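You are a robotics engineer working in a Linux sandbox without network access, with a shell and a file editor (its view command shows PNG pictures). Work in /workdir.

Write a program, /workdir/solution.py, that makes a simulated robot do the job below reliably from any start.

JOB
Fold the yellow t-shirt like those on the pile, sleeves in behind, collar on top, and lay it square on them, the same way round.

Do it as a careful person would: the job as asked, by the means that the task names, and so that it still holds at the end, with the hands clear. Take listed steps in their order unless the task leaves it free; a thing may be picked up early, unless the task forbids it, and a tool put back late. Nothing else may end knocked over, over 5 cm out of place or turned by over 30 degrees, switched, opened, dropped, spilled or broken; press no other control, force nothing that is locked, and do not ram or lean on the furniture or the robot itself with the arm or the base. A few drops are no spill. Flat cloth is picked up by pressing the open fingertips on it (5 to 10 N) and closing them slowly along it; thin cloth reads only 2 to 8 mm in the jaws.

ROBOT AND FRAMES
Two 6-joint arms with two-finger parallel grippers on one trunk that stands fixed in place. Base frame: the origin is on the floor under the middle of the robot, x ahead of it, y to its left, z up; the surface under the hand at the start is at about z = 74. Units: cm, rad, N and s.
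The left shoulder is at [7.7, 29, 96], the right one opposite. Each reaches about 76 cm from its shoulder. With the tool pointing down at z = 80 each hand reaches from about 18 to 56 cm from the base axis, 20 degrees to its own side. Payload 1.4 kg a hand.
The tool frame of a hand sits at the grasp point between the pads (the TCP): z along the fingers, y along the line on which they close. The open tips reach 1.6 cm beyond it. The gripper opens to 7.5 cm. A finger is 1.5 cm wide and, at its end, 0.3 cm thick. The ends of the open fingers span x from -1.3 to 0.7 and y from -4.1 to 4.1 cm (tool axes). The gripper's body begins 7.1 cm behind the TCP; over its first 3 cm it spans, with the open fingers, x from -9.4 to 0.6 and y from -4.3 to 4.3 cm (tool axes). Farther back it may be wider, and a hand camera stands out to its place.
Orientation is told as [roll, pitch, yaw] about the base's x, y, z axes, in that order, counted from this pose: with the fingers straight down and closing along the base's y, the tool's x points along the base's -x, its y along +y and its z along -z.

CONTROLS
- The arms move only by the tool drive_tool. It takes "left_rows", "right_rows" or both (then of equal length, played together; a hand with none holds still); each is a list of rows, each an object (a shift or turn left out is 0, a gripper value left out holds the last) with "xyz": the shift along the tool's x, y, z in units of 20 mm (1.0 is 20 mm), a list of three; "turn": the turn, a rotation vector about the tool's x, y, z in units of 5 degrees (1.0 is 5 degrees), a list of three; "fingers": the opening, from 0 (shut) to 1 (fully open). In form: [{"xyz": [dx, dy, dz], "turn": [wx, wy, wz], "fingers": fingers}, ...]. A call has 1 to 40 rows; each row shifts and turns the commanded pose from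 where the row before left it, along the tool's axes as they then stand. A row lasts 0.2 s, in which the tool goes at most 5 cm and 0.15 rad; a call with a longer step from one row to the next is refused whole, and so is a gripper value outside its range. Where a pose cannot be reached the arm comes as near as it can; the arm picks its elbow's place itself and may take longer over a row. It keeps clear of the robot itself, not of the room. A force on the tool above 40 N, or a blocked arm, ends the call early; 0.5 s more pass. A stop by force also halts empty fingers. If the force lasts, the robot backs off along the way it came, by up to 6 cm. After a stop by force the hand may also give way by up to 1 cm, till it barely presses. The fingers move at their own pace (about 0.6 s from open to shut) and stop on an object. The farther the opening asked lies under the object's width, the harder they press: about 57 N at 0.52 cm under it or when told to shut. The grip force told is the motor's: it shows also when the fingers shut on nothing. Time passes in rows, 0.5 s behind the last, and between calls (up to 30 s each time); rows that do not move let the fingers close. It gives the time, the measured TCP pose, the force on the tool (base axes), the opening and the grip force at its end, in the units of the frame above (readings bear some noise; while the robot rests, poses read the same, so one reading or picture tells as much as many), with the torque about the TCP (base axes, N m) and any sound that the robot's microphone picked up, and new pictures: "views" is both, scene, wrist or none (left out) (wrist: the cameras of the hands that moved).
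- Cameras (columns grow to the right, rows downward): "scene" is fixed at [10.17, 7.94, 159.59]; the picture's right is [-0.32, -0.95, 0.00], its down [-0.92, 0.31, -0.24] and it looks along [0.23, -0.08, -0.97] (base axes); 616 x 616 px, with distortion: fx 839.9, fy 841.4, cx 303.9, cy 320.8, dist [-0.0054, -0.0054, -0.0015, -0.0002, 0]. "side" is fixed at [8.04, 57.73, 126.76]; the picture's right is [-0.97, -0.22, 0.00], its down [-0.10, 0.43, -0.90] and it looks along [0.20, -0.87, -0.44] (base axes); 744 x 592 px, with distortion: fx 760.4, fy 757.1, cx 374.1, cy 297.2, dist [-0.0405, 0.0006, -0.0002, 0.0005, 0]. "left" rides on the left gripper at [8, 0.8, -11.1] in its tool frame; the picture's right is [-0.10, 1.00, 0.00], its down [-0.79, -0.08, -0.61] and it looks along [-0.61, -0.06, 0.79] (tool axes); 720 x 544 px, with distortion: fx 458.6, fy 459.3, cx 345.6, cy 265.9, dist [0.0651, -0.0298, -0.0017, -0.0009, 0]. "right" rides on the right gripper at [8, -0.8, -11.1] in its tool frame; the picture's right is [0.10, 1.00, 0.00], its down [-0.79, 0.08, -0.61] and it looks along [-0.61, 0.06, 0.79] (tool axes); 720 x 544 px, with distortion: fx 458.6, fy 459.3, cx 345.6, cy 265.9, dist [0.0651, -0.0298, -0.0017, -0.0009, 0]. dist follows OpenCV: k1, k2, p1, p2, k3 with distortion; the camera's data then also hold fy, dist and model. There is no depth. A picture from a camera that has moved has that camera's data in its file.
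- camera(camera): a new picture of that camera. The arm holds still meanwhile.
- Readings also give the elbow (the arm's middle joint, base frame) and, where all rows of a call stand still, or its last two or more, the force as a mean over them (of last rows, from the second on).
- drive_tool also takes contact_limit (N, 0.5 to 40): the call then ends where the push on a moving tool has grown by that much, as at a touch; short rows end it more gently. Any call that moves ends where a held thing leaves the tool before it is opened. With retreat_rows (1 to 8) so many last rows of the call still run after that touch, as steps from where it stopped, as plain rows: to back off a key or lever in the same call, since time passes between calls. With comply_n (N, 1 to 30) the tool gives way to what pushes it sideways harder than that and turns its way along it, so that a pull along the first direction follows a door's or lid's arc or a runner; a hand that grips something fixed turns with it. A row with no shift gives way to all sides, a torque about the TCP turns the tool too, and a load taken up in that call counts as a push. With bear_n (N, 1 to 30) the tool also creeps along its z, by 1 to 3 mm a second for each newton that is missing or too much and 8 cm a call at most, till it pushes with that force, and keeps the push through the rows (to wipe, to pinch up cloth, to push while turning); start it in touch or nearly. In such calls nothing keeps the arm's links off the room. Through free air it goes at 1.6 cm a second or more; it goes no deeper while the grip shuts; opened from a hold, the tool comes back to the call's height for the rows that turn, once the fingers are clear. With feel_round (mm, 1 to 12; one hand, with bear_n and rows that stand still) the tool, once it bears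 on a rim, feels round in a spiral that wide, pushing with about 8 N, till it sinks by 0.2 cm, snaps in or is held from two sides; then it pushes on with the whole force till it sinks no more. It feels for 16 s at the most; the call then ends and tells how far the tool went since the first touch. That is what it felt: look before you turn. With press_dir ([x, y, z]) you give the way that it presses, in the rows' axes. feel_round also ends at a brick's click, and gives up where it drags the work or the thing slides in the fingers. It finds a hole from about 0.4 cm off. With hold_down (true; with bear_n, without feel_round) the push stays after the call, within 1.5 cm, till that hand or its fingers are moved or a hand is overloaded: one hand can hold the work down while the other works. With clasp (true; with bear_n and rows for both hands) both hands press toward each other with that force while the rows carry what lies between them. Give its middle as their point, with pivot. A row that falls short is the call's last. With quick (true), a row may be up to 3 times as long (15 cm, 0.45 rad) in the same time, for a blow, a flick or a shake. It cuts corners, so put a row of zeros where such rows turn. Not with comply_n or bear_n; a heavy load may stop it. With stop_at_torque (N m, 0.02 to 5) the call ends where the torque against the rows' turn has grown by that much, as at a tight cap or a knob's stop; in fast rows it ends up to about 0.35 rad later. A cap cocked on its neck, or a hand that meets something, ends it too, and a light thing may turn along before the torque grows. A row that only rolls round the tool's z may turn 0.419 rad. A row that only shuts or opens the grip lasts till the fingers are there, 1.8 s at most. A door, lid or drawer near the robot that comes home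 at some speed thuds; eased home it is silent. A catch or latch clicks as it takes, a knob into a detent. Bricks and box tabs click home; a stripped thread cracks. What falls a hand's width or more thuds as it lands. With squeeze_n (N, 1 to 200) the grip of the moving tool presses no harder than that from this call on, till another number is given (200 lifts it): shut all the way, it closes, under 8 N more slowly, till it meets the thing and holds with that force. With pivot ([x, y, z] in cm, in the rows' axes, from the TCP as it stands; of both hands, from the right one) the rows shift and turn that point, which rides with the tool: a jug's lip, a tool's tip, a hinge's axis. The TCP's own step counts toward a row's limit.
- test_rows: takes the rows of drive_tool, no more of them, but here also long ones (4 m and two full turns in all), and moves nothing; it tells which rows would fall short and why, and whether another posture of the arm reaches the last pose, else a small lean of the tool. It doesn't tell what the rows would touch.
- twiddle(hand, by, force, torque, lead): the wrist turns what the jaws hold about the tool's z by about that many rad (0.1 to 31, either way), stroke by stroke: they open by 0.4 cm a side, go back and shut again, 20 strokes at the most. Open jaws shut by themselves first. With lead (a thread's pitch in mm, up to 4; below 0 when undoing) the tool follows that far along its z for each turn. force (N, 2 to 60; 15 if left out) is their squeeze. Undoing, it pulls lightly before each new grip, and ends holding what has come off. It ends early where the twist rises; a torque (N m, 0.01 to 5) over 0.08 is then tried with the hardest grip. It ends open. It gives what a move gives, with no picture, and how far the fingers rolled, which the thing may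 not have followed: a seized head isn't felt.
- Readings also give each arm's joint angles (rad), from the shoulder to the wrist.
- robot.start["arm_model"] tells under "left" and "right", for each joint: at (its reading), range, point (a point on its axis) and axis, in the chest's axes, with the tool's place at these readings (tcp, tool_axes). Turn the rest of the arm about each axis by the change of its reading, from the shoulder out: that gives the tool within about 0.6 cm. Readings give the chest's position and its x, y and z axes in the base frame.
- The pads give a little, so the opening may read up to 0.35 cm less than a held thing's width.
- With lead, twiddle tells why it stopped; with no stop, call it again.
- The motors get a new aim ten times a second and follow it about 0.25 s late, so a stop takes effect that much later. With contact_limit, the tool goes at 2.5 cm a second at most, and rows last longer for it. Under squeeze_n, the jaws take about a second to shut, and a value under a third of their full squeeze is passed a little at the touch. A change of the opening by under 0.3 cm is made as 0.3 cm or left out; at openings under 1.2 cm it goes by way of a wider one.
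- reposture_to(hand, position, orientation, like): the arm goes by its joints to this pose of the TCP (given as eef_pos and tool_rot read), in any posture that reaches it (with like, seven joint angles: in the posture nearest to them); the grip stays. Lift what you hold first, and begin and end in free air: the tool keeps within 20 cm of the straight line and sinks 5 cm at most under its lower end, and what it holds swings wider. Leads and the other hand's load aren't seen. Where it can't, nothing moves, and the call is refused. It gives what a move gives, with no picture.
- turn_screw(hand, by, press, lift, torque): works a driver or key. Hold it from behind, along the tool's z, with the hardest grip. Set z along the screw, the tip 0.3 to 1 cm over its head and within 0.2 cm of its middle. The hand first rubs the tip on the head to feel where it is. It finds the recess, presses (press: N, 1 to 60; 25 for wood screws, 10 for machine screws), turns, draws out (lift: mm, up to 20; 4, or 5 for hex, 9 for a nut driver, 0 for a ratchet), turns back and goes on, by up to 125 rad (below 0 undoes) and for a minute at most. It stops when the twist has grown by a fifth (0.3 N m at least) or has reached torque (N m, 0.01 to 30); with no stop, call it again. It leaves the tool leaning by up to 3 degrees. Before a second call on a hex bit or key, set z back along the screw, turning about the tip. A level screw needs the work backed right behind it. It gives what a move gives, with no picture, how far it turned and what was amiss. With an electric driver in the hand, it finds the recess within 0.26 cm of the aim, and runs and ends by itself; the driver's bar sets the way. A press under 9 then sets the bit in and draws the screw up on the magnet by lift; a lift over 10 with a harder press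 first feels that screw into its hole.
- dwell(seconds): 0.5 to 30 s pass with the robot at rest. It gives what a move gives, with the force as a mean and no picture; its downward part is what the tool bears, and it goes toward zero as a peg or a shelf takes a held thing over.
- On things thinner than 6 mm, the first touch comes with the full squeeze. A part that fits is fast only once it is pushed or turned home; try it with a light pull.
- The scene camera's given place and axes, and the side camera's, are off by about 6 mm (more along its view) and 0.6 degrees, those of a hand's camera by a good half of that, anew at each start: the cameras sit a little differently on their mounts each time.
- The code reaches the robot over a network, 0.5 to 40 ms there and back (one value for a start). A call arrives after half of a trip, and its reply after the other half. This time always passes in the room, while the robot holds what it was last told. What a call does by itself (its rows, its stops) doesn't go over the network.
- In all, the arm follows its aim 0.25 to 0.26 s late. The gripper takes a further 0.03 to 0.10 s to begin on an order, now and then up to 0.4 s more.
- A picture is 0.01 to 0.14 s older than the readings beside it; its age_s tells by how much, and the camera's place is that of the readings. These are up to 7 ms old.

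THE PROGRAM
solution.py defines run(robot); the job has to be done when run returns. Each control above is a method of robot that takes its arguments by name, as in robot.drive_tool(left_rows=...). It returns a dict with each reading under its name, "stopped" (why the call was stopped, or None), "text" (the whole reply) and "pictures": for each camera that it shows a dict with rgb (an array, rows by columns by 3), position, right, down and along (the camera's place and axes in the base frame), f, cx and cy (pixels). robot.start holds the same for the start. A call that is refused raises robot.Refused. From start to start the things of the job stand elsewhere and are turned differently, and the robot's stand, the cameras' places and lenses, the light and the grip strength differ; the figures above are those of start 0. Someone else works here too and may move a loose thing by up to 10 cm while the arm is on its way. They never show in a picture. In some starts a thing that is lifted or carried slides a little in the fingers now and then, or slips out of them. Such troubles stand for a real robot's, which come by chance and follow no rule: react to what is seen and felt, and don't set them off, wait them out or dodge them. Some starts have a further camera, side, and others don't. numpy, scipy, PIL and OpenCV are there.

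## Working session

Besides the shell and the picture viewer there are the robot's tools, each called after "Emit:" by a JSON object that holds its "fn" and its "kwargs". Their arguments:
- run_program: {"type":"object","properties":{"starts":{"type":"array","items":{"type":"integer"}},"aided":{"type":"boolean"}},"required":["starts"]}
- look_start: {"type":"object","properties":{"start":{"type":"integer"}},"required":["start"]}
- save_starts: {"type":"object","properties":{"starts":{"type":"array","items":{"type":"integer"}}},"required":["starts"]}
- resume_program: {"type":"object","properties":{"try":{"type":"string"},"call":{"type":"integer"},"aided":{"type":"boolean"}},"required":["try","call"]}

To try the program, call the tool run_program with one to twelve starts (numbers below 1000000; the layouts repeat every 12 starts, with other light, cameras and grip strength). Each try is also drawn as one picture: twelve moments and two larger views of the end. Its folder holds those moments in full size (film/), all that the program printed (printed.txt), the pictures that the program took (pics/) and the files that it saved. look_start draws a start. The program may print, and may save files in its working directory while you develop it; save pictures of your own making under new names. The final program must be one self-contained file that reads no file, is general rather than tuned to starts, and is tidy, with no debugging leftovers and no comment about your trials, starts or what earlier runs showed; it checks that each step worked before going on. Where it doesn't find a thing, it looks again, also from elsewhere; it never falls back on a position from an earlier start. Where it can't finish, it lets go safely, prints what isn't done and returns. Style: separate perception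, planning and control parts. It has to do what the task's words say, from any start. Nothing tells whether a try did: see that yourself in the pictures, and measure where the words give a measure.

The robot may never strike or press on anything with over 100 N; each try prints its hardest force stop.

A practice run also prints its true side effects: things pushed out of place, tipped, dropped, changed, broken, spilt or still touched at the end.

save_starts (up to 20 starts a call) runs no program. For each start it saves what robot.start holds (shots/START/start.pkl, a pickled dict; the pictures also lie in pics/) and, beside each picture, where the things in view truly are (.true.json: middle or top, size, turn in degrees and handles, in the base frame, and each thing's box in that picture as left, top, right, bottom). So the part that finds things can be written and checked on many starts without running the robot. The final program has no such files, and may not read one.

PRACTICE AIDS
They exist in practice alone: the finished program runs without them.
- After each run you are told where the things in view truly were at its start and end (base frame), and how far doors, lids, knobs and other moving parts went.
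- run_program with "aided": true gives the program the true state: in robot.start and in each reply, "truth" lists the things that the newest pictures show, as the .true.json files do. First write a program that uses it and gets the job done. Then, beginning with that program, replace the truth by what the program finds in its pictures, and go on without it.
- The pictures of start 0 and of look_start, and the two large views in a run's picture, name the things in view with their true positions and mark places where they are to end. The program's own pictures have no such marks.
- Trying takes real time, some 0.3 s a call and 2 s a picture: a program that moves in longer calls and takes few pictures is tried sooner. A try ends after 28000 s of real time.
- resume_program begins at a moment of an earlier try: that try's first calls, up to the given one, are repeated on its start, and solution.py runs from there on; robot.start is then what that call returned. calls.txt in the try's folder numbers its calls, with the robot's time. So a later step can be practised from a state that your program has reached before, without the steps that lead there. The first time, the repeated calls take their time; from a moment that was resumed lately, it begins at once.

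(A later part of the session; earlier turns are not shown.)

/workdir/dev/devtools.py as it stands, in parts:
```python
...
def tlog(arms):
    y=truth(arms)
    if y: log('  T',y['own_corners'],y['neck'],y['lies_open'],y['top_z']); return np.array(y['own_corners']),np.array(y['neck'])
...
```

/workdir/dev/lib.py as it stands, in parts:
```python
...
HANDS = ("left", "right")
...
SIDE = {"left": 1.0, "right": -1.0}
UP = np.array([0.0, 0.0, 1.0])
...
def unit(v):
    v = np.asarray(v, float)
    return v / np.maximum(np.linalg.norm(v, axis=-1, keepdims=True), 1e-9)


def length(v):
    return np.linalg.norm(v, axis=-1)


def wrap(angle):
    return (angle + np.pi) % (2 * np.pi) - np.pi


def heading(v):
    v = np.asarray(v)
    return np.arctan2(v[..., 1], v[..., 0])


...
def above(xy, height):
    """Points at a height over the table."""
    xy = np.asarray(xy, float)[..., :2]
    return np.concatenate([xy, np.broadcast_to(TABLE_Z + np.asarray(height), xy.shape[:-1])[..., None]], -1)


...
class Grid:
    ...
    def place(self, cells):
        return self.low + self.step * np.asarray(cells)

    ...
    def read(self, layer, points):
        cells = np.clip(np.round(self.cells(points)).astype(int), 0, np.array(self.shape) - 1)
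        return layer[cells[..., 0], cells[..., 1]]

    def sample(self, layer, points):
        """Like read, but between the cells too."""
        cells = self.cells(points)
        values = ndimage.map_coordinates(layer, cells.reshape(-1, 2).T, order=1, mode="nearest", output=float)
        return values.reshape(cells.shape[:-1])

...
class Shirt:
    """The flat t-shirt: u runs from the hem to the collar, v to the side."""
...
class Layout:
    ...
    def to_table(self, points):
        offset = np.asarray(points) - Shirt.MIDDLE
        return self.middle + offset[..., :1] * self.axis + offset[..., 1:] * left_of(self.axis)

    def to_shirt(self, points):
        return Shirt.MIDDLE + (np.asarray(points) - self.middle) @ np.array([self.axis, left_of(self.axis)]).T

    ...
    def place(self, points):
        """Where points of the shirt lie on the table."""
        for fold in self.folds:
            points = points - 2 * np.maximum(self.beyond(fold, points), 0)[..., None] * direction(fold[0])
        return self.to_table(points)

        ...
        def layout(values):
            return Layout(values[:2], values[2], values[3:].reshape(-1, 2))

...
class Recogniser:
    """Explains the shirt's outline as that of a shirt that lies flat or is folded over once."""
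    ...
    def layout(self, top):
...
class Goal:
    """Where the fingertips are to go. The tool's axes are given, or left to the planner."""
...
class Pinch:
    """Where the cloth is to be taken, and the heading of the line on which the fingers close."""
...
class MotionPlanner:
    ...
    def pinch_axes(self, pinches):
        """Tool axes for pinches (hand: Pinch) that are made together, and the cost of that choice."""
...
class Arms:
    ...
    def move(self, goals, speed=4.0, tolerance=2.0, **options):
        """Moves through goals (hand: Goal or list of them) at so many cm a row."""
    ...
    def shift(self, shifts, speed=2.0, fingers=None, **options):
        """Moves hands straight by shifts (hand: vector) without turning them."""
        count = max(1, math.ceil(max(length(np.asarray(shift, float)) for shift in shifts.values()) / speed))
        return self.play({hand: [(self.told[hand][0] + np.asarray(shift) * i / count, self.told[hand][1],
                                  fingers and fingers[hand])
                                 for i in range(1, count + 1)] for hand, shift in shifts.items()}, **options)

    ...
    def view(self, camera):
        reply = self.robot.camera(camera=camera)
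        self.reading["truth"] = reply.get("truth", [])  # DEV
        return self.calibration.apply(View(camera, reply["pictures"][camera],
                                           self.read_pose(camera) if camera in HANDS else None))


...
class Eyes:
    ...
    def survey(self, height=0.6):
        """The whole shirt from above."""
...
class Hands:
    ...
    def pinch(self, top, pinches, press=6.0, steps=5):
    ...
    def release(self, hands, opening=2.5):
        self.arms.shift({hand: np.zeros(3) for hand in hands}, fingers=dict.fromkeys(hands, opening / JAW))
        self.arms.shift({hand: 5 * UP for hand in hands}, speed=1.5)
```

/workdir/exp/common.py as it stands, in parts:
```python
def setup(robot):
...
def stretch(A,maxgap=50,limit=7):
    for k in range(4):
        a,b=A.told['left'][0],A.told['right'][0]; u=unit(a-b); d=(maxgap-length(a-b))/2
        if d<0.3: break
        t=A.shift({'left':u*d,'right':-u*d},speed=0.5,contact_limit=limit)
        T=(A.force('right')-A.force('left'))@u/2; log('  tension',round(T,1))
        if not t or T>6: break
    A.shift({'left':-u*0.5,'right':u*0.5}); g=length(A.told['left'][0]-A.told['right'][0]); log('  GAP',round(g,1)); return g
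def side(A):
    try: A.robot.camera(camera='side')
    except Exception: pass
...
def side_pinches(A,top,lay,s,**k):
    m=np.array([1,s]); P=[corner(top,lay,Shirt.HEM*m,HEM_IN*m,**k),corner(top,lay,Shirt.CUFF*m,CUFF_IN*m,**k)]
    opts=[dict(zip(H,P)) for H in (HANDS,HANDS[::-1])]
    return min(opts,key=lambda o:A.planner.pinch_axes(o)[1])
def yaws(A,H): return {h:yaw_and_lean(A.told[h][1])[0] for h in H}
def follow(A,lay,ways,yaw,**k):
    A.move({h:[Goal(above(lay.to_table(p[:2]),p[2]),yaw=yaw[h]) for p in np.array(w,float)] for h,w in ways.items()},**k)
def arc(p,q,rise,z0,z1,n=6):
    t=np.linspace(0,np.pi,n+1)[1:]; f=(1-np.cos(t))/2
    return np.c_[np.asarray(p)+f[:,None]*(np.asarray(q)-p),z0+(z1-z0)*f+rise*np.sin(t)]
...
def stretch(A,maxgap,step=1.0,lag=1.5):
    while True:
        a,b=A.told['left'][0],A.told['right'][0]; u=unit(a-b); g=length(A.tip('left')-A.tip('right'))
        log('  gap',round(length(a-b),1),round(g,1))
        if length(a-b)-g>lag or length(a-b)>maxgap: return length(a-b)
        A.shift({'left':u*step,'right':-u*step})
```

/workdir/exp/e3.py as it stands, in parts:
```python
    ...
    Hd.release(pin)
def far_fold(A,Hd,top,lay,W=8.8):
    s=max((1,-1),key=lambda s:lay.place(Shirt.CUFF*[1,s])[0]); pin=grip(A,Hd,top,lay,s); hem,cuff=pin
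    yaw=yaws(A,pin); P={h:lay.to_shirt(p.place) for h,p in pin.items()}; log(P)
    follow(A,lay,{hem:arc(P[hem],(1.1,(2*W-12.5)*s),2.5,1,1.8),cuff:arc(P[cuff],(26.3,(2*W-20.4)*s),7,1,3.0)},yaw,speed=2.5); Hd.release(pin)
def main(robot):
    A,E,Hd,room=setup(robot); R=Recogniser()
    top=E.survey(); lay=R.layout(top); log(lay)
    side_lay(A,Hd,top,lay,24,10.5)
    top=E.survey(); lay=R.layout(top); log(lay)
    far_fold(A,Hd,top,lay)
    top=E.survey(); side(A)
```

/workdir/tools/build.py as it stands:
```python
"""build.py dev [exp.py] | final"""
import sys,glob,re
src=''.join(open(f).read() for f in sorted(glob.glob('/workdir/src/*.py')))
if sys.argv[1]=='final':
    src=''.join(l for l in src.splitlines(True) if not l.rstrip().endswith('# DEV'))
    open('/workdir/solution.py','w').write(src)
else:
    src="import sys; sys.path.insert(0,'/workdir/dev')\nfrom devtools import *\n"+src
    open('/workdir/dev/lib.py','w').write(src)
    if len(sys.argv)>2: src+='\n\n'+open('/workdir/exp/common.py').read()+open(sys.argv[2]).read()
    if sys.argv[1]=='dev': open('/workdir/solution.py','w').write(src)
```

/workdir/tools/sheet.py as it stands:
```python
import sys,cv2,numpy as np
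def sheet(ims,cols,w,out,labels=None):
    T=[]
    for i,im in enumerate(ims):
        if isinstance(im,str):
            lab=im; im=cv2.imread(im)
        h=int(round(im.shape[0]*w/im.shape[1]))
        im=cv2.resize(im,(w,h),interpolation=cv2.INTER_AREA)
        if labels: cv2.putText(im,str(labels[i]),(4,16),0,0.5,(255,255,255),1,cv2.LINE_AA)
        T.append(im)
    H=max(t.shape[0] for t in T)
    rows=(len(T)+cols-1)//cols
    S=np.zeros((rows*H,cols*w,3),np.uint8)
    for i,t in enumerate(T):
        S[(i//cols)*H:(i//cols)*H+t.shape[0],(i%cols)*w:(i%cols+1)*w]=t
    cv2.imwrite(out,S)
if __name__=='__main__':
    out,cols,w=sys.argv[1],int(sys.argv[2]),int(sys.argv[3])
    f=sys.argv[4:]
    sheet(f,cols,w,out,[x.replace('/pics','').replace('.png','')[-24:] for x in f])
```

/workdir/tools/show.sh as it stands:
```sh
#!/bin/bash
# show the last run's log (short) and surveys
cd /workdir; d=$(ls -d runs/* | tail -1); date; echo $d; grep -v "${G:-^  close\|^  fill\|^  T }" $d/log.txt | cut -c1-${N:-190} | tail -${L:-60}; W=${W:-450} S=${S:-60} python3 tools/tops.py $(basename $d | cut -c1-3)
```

View /workdir/v/b.jpg

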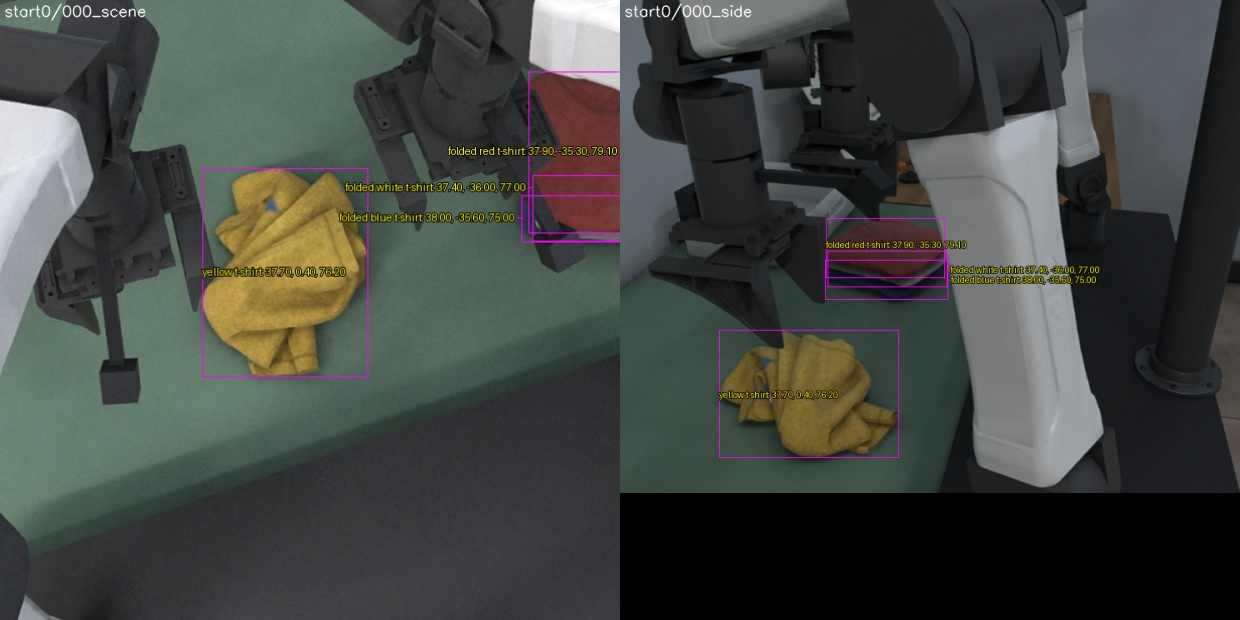

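View /workdir/v/a.jpg

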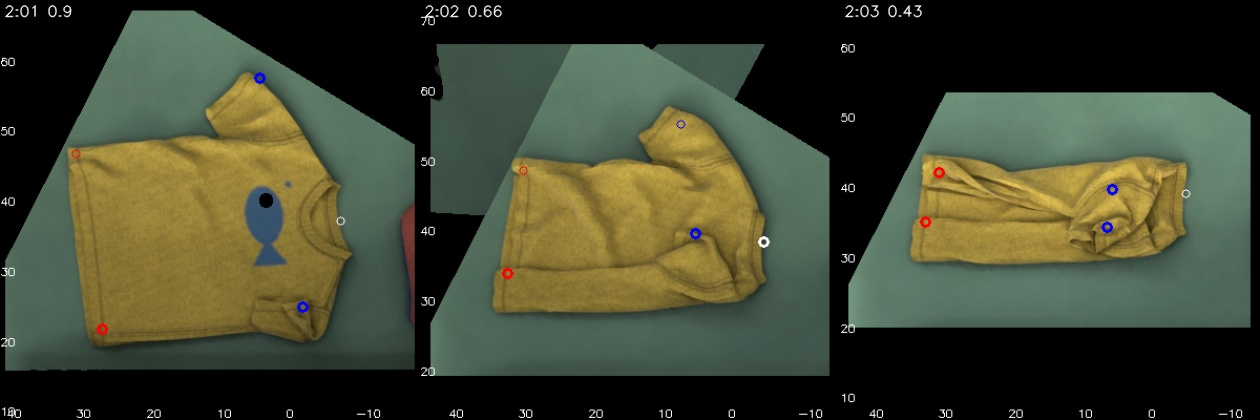

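```bash
cd /workdir; cat > exp/e4.py <<'EOF'
def edge_pinch(top,lay,point,inward,inset=1.6,opening=4.0):
    """pinch on the visible edge, found by walking outward from the template point"""
    out=-unit(lay.to_table(point+inward)-lay.to_table(point)); p=lay.to_table(point)
    ts=np.arange(-5,5,0.1); d=top.grid.sample(top.depth,p+ts[:,None]*out); t=ts[np.argmax(d<0)] if (d<0).any() else 0
    return Pinch(p+(t-inset)*out,heading(out),opening,0.3)
def assign(A,P):
    return min((dict(zip(H,P)) for H in (HANDS,HANDS[::-1])),key=lambda o:A.planner.pinch_axes(o)[1])
def first_fold(A,Hd,top,lay,x0,yc,W=8.6):
    s=max((1,-1),key=lambda s:lay.place(Shirt.CUFF*[1,s])[0])
    pin=assign(A,[edge_pinch(top,lay,np.array([0,W*s]),np.array([1.,0])),edge_pinch(top,lay,np.array([35.3,W*s]),np.array([-1.,0]))]); hem,sh=pin
    Hd.pinch(top,pin); yaw=yaws(A,pin); g=length(pin[hem].place-pin[sh].place); log('  g',g)
    tw=wrap(np.pi/2*SIDE[sh]-lay.turn); yaw={h:y+tw for h,y in yaw.items()}
    def at(x,z): return {h:Goal(above([x,yc+SIDE[h]*g/2],z),yaw=yaw[h]) for h in HANDS}
    def go(*w,**k): A.move({h:[q[h] for q in w] for h in HANDS},**k)
    A.shift({h:4*UP for h in pin}); go(at(58,36),at(66,36),speed=3); g=stretch(A,g+6,step=0.6,lag=0.9)-0.6; A.view('scene'); side(A); tlog(A)
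    go(at(66,32),at(x0+4,3.5),at(x0,2.0),speed=3); A.view('scene'); tlog(A)
    Hd.release(pin)
def main(robot):
    A,E,Hd,room=setup(robot); R=Recogniser()
    top=E.survey(); lay=R.layout(top); log(lay)
    first_fold(A,Hd,top,lay,28,10.5)
    top=E.survey(); lay=R.layout(top); log(lay); side(A)
EOF
python3 tools/build.py dev exp/e4.py
```

```text
(no output)
```

Emit:
{"fn": "resume_program", "kwargs": {"try": "019_start2", "call": 120, "aided": true}}

```text
start 2: the program ran to its end; ended at 283 s after 21 calls; force stops 0; side effects: none; picture: runs/025_start2/film.png
truly, at the start (base frame, cm): yellow t-shirt middle [36.7, 1.5, 76.2], its own corners (two of the hem, then the upper outer ends) [[32.2, -4.2, 75.7], [31.8, -1.0, 74.1], [37.6, -1.3, 74.1], [29.4, 10.5, 74.1]], the middle of its top edge [39.8, 3.7, 74.4], 23% lying open; folded red t-shirt middle [31.5, -24.2, 79.1], turned -86.0 degrees; folded white t-shirt middle [31.4, -24.6, 77.0], turned -85.0 degrees; folded blue t-shirt middle [32.0, -24.2, 75.0], turned -88.0 degrees
truly, at the end (base frame, cm): yellow t-shirt middle [36.2, 8.5, 74.7], its own corners (two of the hem, then the upper outer ends) [[33.8, 27.9, 74.8], [45.5, 27.1, 74.2], [53.2, -1.5, 75.0], [38.9, -0.3, 74.9]], the middle of its top edge [31.9, -8.2, 74.2], 65% lying open; folded red t-shirt middle [31.5, -24.2, 79.1], turned -86.0 degrees; folded white t-shirt middle [31.4, -24.6, 77.0], turned -85.0 degrees; folded blue t-shirt middle [32.0, -24.2, 75.0], turned -88.0 degrees; twine spool middle [35.8, -79.5, 77.7], turned -90.0 degrees
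```

```bash
cd /workdir; W=500 tools/show.sh; ls runs/025_start2/pics; python3 tools/sheet.py v/b.jpg 3 450 $(ls runs/025_start2/pics/*scene.png | tail -3)
```

```text
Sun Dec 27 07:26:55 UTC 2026
runs/025_start2
resumed /workdir/runs/019_start2/cmd.jsonl
  SURVEY 1 area 1131 t 242.7
Layout(middle=array([35.4, 11.8]), turn=4.813192517731773, folds=array([[ 4.7, 14.8]]), misfit=0.34140602097013684)
  pinch {'left': (array([42.1, 30.7]), 1.0, array([0., 0.])), 'right': (array([45.5, -2.4]), 5.0, array([0., 0.]))} 0.03
t=248.6 (6s) l:[41.7 30.6 78.5] e[-0.4 -0.1 -0.3] 0.9d F[-4. 0. -0.] w7.5 r:[45.1 -2.4 78.7] e[-0.4 0. -0.1] 2.0d F[-1. -0. 1.] w7.5  
t=249.3 (0s) l:[41.9 30.7 78.4] e[-0.2 -0.1 -0.4] 0.9d F[-2. -0. 1.] w7.5 r:[44.9 -2.4 78.5] e[-0.6 0. -0.3] 1.1d F[ 0. 1. -1.] w7.5  
t=250.8 (3s) l:[41.8 30.8 76.7] e[-0.1 -0.2 -0.1] 1.0d F[-1. 0. 1.] w4.0 r:[46. -1.8 76.2] e[-0.5 -0.1 -0.5] 1.3d F[-2. -1. 0.] w4.0  
t=260.0 (33s) l:[41.9 30.5 74.5] e[-0.1 -0.5 0. ] 1.7d F[ 2. -1. 7.] w0.65  
t=264.9 (21s) r:[45.6 -1.3 75. ] e[-1.  0.3 -0. ] 2.2d F[3. 0. 8.] w0.22  
  g 33.29999999999996
t=265.9 (4s) l:[42.1 30.6 77.9] e[ 0.2 -0.4 -0.6] 1.4d F[ 1. -0. -2.] w0.28 r:[45.8 -1.6 77.9] e[-0.4 0.1 -0.6] 1.7d F[ 1. 2. -2.] w0.22  
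t=269.6 (13s) l:[ 65.3 27.2 109. ] e[-0.4 0. -0.6] 2.0d F[-3. -1. -1.] w0.28 r:[ 65.5 -6.3 108.4] e[-0.2 -0.1 -0.7] 2.0d F[-4. 0. -3.] w0.22  
  gap 33.4 33.5
t=270.4 (3s) l:[ 66.  27.6 109.5] e[ 0.3 -0.2 -0.1] 1.0d F[-0. -2. 0.] w0.28 r:[ 66.  -6.6 108.7] e[ 0.3 0.3 -0.4] 0.9d F[-0. 2. -2.] w0.22  
  gap 34.6 34.2
t=271.1 (2s) l:[ 66.  27.9 109.4] e[ 0.3 -0.5 -0.1] 1.7d F[ 4. -4. 2.] w0.28 r:[ 66.  -6.9 108.7] e[ 0.3 0.5 -0.4] 1.4d F[5. 4. 2.] w0.22  
  gap 35.8 34.8
t=275.8 (18s) l:[28.5 27.6 75.6] e[ 0.4 -0.4 -0.4] 2.0d F[ 2. -1. -1.] w0.28 r:[28.7 -6.3 75.8] e[ 0.5 0.5 -0.1] 1.3d F[ 2. 2. -1.] w0.22  
t=276.7 (5s) l:[28.8 27.8 75.5] e[ 0.6 -0.2 -0.4] 1.3d F[ 0. 0. -2.] w2.48 r:[28.9 -6.4 75.8] e[ 0.6 0.4 -0.1] 1.1d F[ 2. 1. -0.] w2.51  
t=278.0 (4s) l:[29.1 27.8 80.3] e[ 0.6 -0.1 -0.4] 1.8d F[ 0. -1. -2.] w2.48 r:[29. -6.2 80.6] e[ 0.5 0.4 -0.2] 1.6d F[-0. 1. -2.] w2.51  
t=282.0 (3s) l:[28.2 44.2 99.6] e[ 0.2 0.2 -0.4] 2.0d F[-2. -1. -2.] w7.47 r:[ 28.2 -44.5 99.5] e[ 0.2 -0.5 -0.5] 1.6d F[-1. 0. -1.] w7.5  
  SURVEY 2 area 818 t 282.0
Layout(middle=array([32.4,  9.7]), turn=4.625578158817774, folds=array([[4.8, 5.6]]), misfit=0.47927625531387047)
151_scene.json
151_scene.png
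152_scene.json
152_scene.png
155_left.json
155_left.png
156_right.json
156_right.png
165_scene.json
165_scene.png
166_side.json
166_side.png
168_scene.json
168_scene.png
172_scene.json
172_scene.png
173_side.json
173_side.png
```

View /workdir/v/a.jpg

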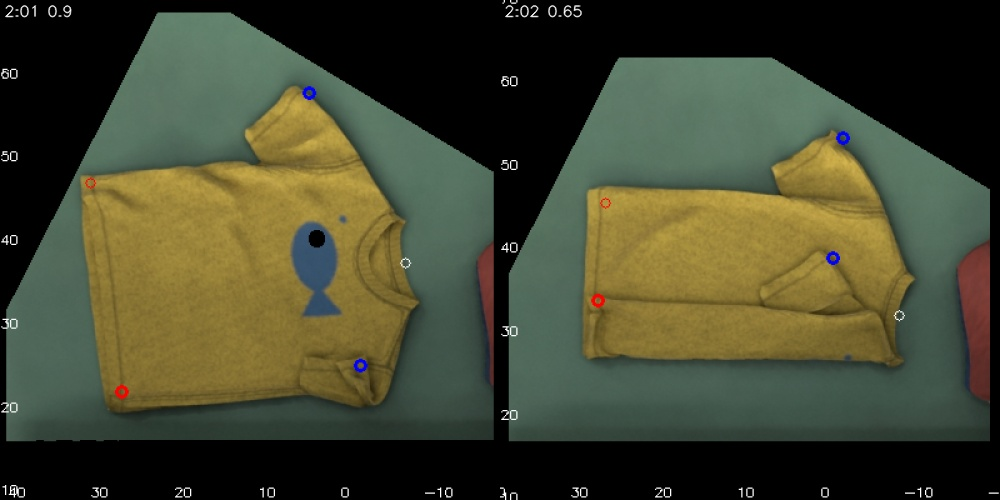

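```bash
cd /workdir; python3 - <<'EOF'
s=open('exp/e4.py').read()
s=s[:s.index('def main')].replace('W=8.6','W=10.8').replace('[35.3,W*s]','[34.4,W*s]')
s+='''
def far_fold(A,Hd,top,lay,W=8.8):
    s=max((1,-1),key=lambda s:lay.place(Shirt.CUFF*[1,s])[0]); pin=side_pinches(A,top,lay,s,inset=1.7); Hd.pinch(top,pin); hem,cuff=pin
    yaw=yaws(A,pin); P={h:lay.to_shirt(p.place) for h,p in pin.items()}; log(P)
    M={h:np.array([p[0],(2*W+a)*s-p[1]]) for (h,p),a in zip(P.items(),(1.5,2.5))}
    follow(A,lay,{hem:arc(P[hem],M[hem],2.5,1,1.8),cuff:arc(P[cuff],M[cuff],8,1,3.0)},yaw,speed=2.5); Hd.release(pin)
def half_fold(A,Hd,top,lay,end=35.0):
    L=lay.to_shirt(top.points); m=L[L[:,0]<5]; lo,hi=np.percentile(m[:,1],[1,99]); log('  strip',lo,hi)
    pin=assign(A,[edge_pinch(top,lay,np.array([0,v]),np.array([1.,0])) for v in (lo+2.2,hi-2.2)]); Hd.pinch(top,pin)
    yaw=yaws(A,pin); P={h:lay.to_shirt(p.place) for h,p in pin.items()}; log(P)
    follow(A,lay,{h:arc(p,(end-1.6,p[1]),11,1,3.5,n=8) for h,p in P.items()},yaw,speed=2.5); A.view('scene'); Hd.release(pin)
def main(robot):
    A,E,Hd,room=setup(robot); R=Recogniser()
    top=E.survey(); lay=R.layout(top); log(lay)
    first_fold(A,Hd,top,lay,28,12)
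    top=E.survey(); lay=R.layout(top); log(lay)
    far_fold(A,Hd,top,lay)
    top=E.survey(); side(A)
    half_fold(A,Hd,top,lay)
    top=E.survey(); side(A)
'''
open('exp/e4.py','w').write(s)
EOF
python3 tools/build.py dev exp/e4.py
```

```text
(no output)
```

Emit:
{"fn": "resume_program", "kwargs": {"try": "019_start2", "call": 120, "aided": true}}

```text
start 2: the program ran to its end; ended at 342 s after 48 calls; force stops 0; side effects: none; picture: runs/026_start2/film.png
truly, at the start (base frame, cm): yellow t-shirt middle [36.7, 1.5, 76.2], its own corners (two of the hem, then the upper outer ends) [[32.2, -4.2, 75.7], [31.8, -1.0, 74.1], [37.6, -1.3, 74.1], [29.4, 10.5, 74.1]], the middle of its top edge [39.8, 3.7, 74.4], 23% lying open; folded red t-shirt middle [31.5, -24.2, 79.1], turned -86.0 degrees; folded white t-shirt middle [31.4, -24.6, 77.0], turned -85.0 degrees; folded blue t-shirt middle [32.0, -24.2, 75.0], turned -88.0 degrees
truly, at the end (base frame, cm): yellow t-shirt middle [34.9, 2.1, 75.8], its own corners (two of the hem, then the upper outer ends) [[27.9, -3.9, 79.0], [41.8, -5.5, 76.3], [35.1, 1.9, 76.9], [39.7, 4.2, 74.6]], the middle of its top edge [35.2, -4.5, 74.2], 23% lying open; folded red t-shirt middle [31.5, -24.2, 79.1], turned -86.0 degrees; folded white t-shirt middle [31.4, -24.6, 77.0], turned -85.0 degrees; folded blue t-shirt middle [32.0, -24.2, 75.0], turned -88.0 degrees; twine spool middle [35.8, -79.5, 77.7], turned -90.0 degrees
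```

```bash
cd /workdir; W=400 S=50 L=42 tools/show.sh
```

```text
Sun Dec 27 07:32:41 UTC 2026
runs/026_start2
t=262.4 (3s) l:[44.3 30.7 77.8] e[ 0.3 -0.3 -0.6] 1.5d F[-0. -1. -1.] w0.28 r:[48.1 -0.1 77.8] e[-0.  0.2 -0.7] 1.3d F[ 0. 1. -1.] w0.22  
t=266.2 (13s) l:[ 65.2 27.8 109. ] e[-0.5 -0.1 -0.5] 2.0d F[-0. 0. 1.] w0.28 r:[ 65.5 -4.2 108.3] e[-0.2 -0.1 -0.7] 2.0d F[-4. -0. -2.] w0.22  
  gap 32.0 32.0
t=267.0 (3s) l:[ 65.8 28.5 109.6] e[ 0.2 0. -0. ] 0.8d F[-5. -0. -2.] w0.28 r:[ 66.  -4.4 108.6] e[ 0.3 0.3 -0.4] 0.9d F[-1. 1. -2.] w0.22  
  gap 33.2 32.9
t=267.7 (2s) l:[ 65.8 28.8 109.5] e[ 0.1 -0.3 -0.1] 1.5d F[-3. -2. -1.] w0.28 r:[ 66.  -4.8 108.7] e[ 0.3 0.5 -0.3] 1.4d F[5. 4. 1.] w0.22  
  gap 34.4 33.6
t=268.4 (2s) l:[ 65.8 29. 109.5] e[ 0.2 -0.7 -0.1] 2.1d F[-4. -4. -4.] w0.28 r:[ 65.9 -5.1 108.7] e[ 0.2 0.8 -0.2] 2.1d F[5. 4. 1.] w0.22  
  gap 35.6 34.1
t=273.2 (18s) l:[28.5 28.9 75.7] e[ 0.4 -0.5 -0.3] 2.0d F[ 2. -1. -1.] w0.28 r:[28.8 -4.4 75.9] e[ 0.4 0.5 -0. ] 2.0d F[ 2. 3. -1.] w0.22  
t=274.1 (5s) l:[28.8 29.3 75.6] e[ 0.6 -0.1 -0.3] 1.1d F[ 2. -0. -1.] w2.48 r:[28.9 -4.7 75.8] e[ 0.6 0.3 -0.1] 1.2d F[-1. -0. -0.] w2.51  
t=275.5 (4s) l:[29. 29.3 80.3] e[ 0.6 -0.1 -0.4] 1.7d F[ 0. -1. -2.] w2.48 r:[29. -4.7 80.6] e[ 0.6 0.2 -0.3] 1.6d F[ 1. 2. -1.] w2.51  
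t=279.5 (3s) l:[28.4 44. 99.8] e[ 0.4 0. -0.2] 1.9d F[-2. -1. -0.] w7.5 r:[ 28.6 -44.4 99.6] e[ 0.5 -0.3 -0.3] 1.4d F[-1. 0. -1.] w7.47  
  SURVEY 2 area 876 t 279.5
Layout(middle=array([33.7, 10.7]), turn=4.609568277921061, folds=array([[4.8, 7.4]]), misfit=0.3981963131824101)
  pinch {'left': (array([47.8, 27.8]), -53.0, array([0., 0.])), 'right': (array([53.2,  1.3]), 74.0, array([ 6.8, 23. ]))} 0.28
t=284.8 (5s) l:[47.9 27.8 79.1] e[0.1 0. 0.3] 1.6d F[-4. 1. -0.] w7.5 r:[53.8 1. 79.6] e[ 0.4 -0.2 0.6] 1.7d F[-3. -2. -0.] w7.47  
t=285.5 (0s) l:[48.1 27.8 79.1] e[ 0.3 -0.1 0.3] 1.2d F[-4. 1. 0.] w7.5 r:[53.6 1.2 79.5] e[ 0.3 -0.  0.5] 1.2d F[0. 0. 2.] w7.47  
t=287.0 (3s) l:[47.4 28. 77.2] e[0.4 0. 0.4] 1.2d F[-0. 1. 0.] w4.0 r:[53.1 1.2 77.6] e[ 0.2 -0.1 0.5] 0.8d F[-1. -1. 1.] w3.97  
t=291.2 (10s) l:[47. 27.9 74.4] e[ 0. -0.1 0. ] 0.8d F[-3. -1. 8.] w0.25  
t=296.5 (20s) r:[53.2 1.7 74.9] e[0.3 0.3 0. ] 1.4d F[-2. -1. 7.] w0.22  
{'left': array([ 0.5, 12.2]), 'right': array([26.4, 20.3])}
t=300.0 (13s) l:[43. 28.4 75.6] e[ 0.6 0. -0.2] 0.9d F[-0. 1. 2.] w0.25 r:[32.7 3.3 76.4] e[-0.1 -0.1 -0.6] 0.3d F[ 0. -0. 1.] w0.22  
t=300.9 (4s) l:[43.1 28.4 75.4] e[ 0.6 -0. -0.3] 0.9d F[ 1. -1. 1.] w2.45 r:[32.8 3.5 76.3] e[ 0.  0.1 -0.7] 1.1d F[1. 0. 1.] w2.51  
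t=302.3 (5s) l:[43.2 28.3 80. ] e[ 0.5 -0. -0.5] 1.2d F[ 1. -0. -1.] w2.45 r:[32.9 3.7 80.9] e[ 0.1 0.2 -0.6] 1.8d F[ 0. -0. -1.] w2.51  
t=306.5 (4s) l:[28.2 44. 99.3] e[ 0.2 -0. -0.7] 1.2d F[-0. -0. -2.] w7.5 r:[ 27.8 -44.4 98.9] e[-0.1 -0.3 -0.6] 1.4d F[-2. 1. -2.] w7.5  
  SURVEY 3 area 572 t 306.5
  strip -6.244264398156317 9.79369124564725
  pinch {'right': (array([31.6, 30. ]), 47.0, array([28.7, 30.6])), 'left': (array([43.3, 29.4]), -31.0, array([-15.4,   9.2]))} 1.98
  violation 0.97
t=315.3 (8s) r:[31.8 29.6 78.6] e[ 0.2 -0.5 -0.2] 0.9d F[-1. -4. -1.] w7.5 l:[43.9 29.2 78.7] e[ 0.6 -0.2 -0.1] 2.0d F[-5. 1. 1.] w7.5  {'the left upper arm leant on so': ''}
t=316.0 (0s) r:[31.8 29.4 78.6] e[ 0.2 -0.6 -0.2] 1.0d F[ 0. -1. -0.] w7.5 l:[43.8 29.3 78.8] e[ 0.5 -0.1 -0. ] 1.5d F[-4. 1. 1.] w7.5  {'the left upper arm leant on so': ''}
t=317.5 (5s) r:[31.5 30.4 77.2] e[ 0.1 -0.2 0.4] 0.6d F[-2. -5. 0.] w4.0 l:[41.9 29.6 76.6] e[-0. -0. -0.2] 0.5d F[ 4. 0. -2.] w4.0  
t=323.0 (18s) r:[32.6 31.7 75.6] e[1.1 1. 0.1] 4.7d F[-2. -6. 8.] w0.31  
t=328.1 (18s) l:[41.7 29.6 74.9] e[-0.3 0.  0. ] 1.5d F[ 5. -2. 9.] w0.37  
{'right': array([ 0., -4.]), 'left': array([-0.6,  7.6])}
  violation 0.08
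t=334.6 (26s) r:[28.3 -3.3 75.6] e[ 0. -0. -0.7] 1.7d F[-1. -1. 3.] w0.31 l:[40.5 -4.2 76.8] e[ 0.5 0.1 -0.5] 1.4d F[-4. 4. 0.] w0.34  
t=335.6 (5s) r:[28.4 -3.3 75.6] e[ 0.1 -0. -0.7] 1.3d F[-2. -1. 2.] w2.51 l:[40.4 -4.3 76.4] e[ 0.3 0. -0.6] 1.3d F[ 4. -3. 0.] w2.45  
t=336.9 (5s) r:[28.5 -3.1 80.5] e[ 0.2 0.2 -0.6] 1.9d F[ 0. -0. -2.] w2.51 l:[41.2 -5. 81.8] e[ 0.6 -0.4 -0.2] 2.0d F[-1. 2. 1.] w2.45  
t=341.3 (5s) l:[ 28.  43.9 100. ] e[ 0. -0.1 0. ] 0.9d F[-1. -0. -1.] w7.5 r:[ 27.8 -44.6 98.8] e[-0.1 -0.3 -0.6] 1.3d F[-1. 0. -1.] w7.47  
  SURVEY 4 area 287 t 341.3
```

View /workdir/v/a.jpg

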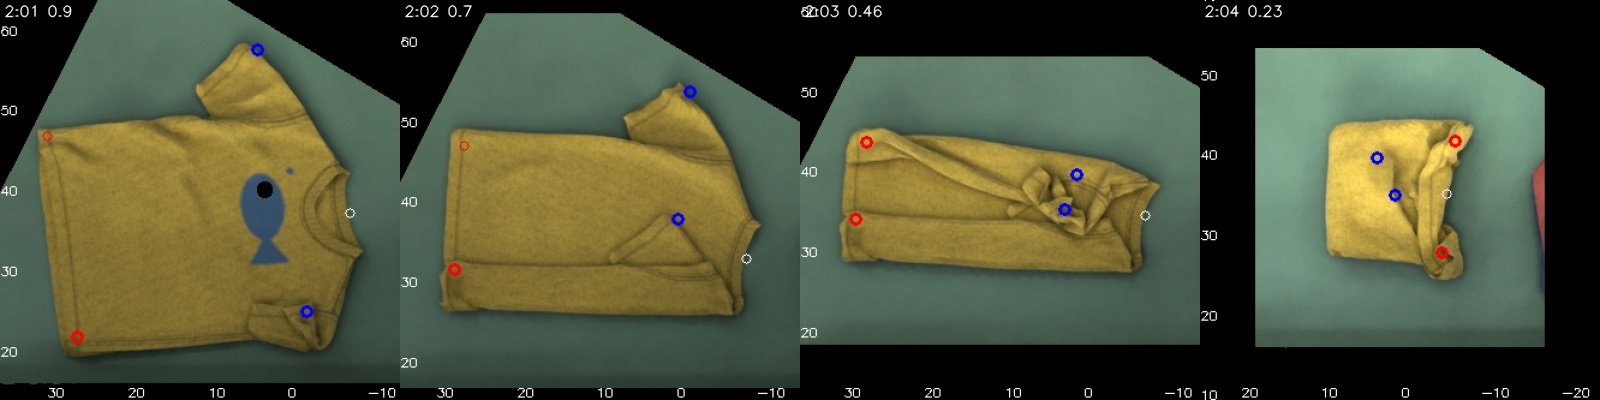

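```bash
cd /workdir; grep -n "leant" runs/026_start2/calls.txt | cut -c1-400 | head; tail -25 runs/026_start2/calls.txt | cut -c1-200; ls runs/026_start2/film; grep "  T " runs/026_start2/log.txt; grep close runs/026_start2/log.txt
```

```text
144 285.6 s camera
145 285.6 s camera
146 287.0 s drive_tool
147 291.2 s drive_tool
148 296.5 s drive_tool
149 300.0 s drive_tool
150 300.9 s drive_tool
151 302.3 s drive_tool
152 306.5 s drive_tool
153 306.5 s camera
154 307.1 s camera
155 315.3 s drive_tool
156 316.0 s drive_tool
157 316.0 s camera
158 316.1 s camera
159 317.5 s drive_tool
160 323.0 s drive_tool
161 328.1 s drive_tool
162 334.6 s drive_tool
163 334.6 s camera
164 335.6 s drive_tool
165 336.9 s drive_tool
166 341.3 s drive_tool
167 341.3 s camera
168 341.8 s camera
00_243s.png
01_243s.png
02_243s.png
03_256s.png
04_268s.png
05_273s.png
06_297s.png
07_307s.png
08_323s.png
09_335s.png
10_341s.png
11_342s.png
  T [[46.9, 31.2, 74.2], [21.9, 27.5, 75.2], [25.0, -1.1, 75.1], [57.7, 5.0, 74.4]] [37.3, -6.6, 74.2] 0.9 77.2
  T [[68.6, 27.1, 110.0], [64.5, 26.0, 85.9], [62.0, -0.9, 78.6], [69.8, -0.7, 102.0]] [64.2, -8.8, 99.9] 0.18 111.7
  T [[31.4, 28.8, 74.6], [47.2, 27.8, 74.2], [53.9, -0.4, 75.0], [37.8, 1.0, 74.8]] [32.9, -7.4, 74.2] 0.69 77.4
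  T [[31.7, 28.9, 74.7], [47.1, 27.8, 74.2], [53.9, -0.4, 75.0], [37.9, 1.1, 74.7]] [33.0, -7.4, 74.2] 0.7 76.7
  T [[34.2, 29.8, 74.7], [43.7, 28.4, 75.6], [35.4, 3.7, 76.9], [39.8, 2.1, 74.7]] [34.6, -6.4, 74.2] 0.46 78.3
  T [[27.9, -3.9, 79.0], [41.8, -5.5, 76.3], [35.1, 1.9, 76.9], [39.7, 4.2, 74.6]] [35.2, -4.5, 74.2] 0.23 79.6
  close left [ 0.8 -0.4] 0.75
  close right [-1.1 -1.1] 0.52
  close left [ 0.8 -0.1] 0.75
  close right [-0.6 -2.4] 0.21
  close right [-0.3 -0.9] 0.21
  close left [ 1.3 -0.1] 0.44
```

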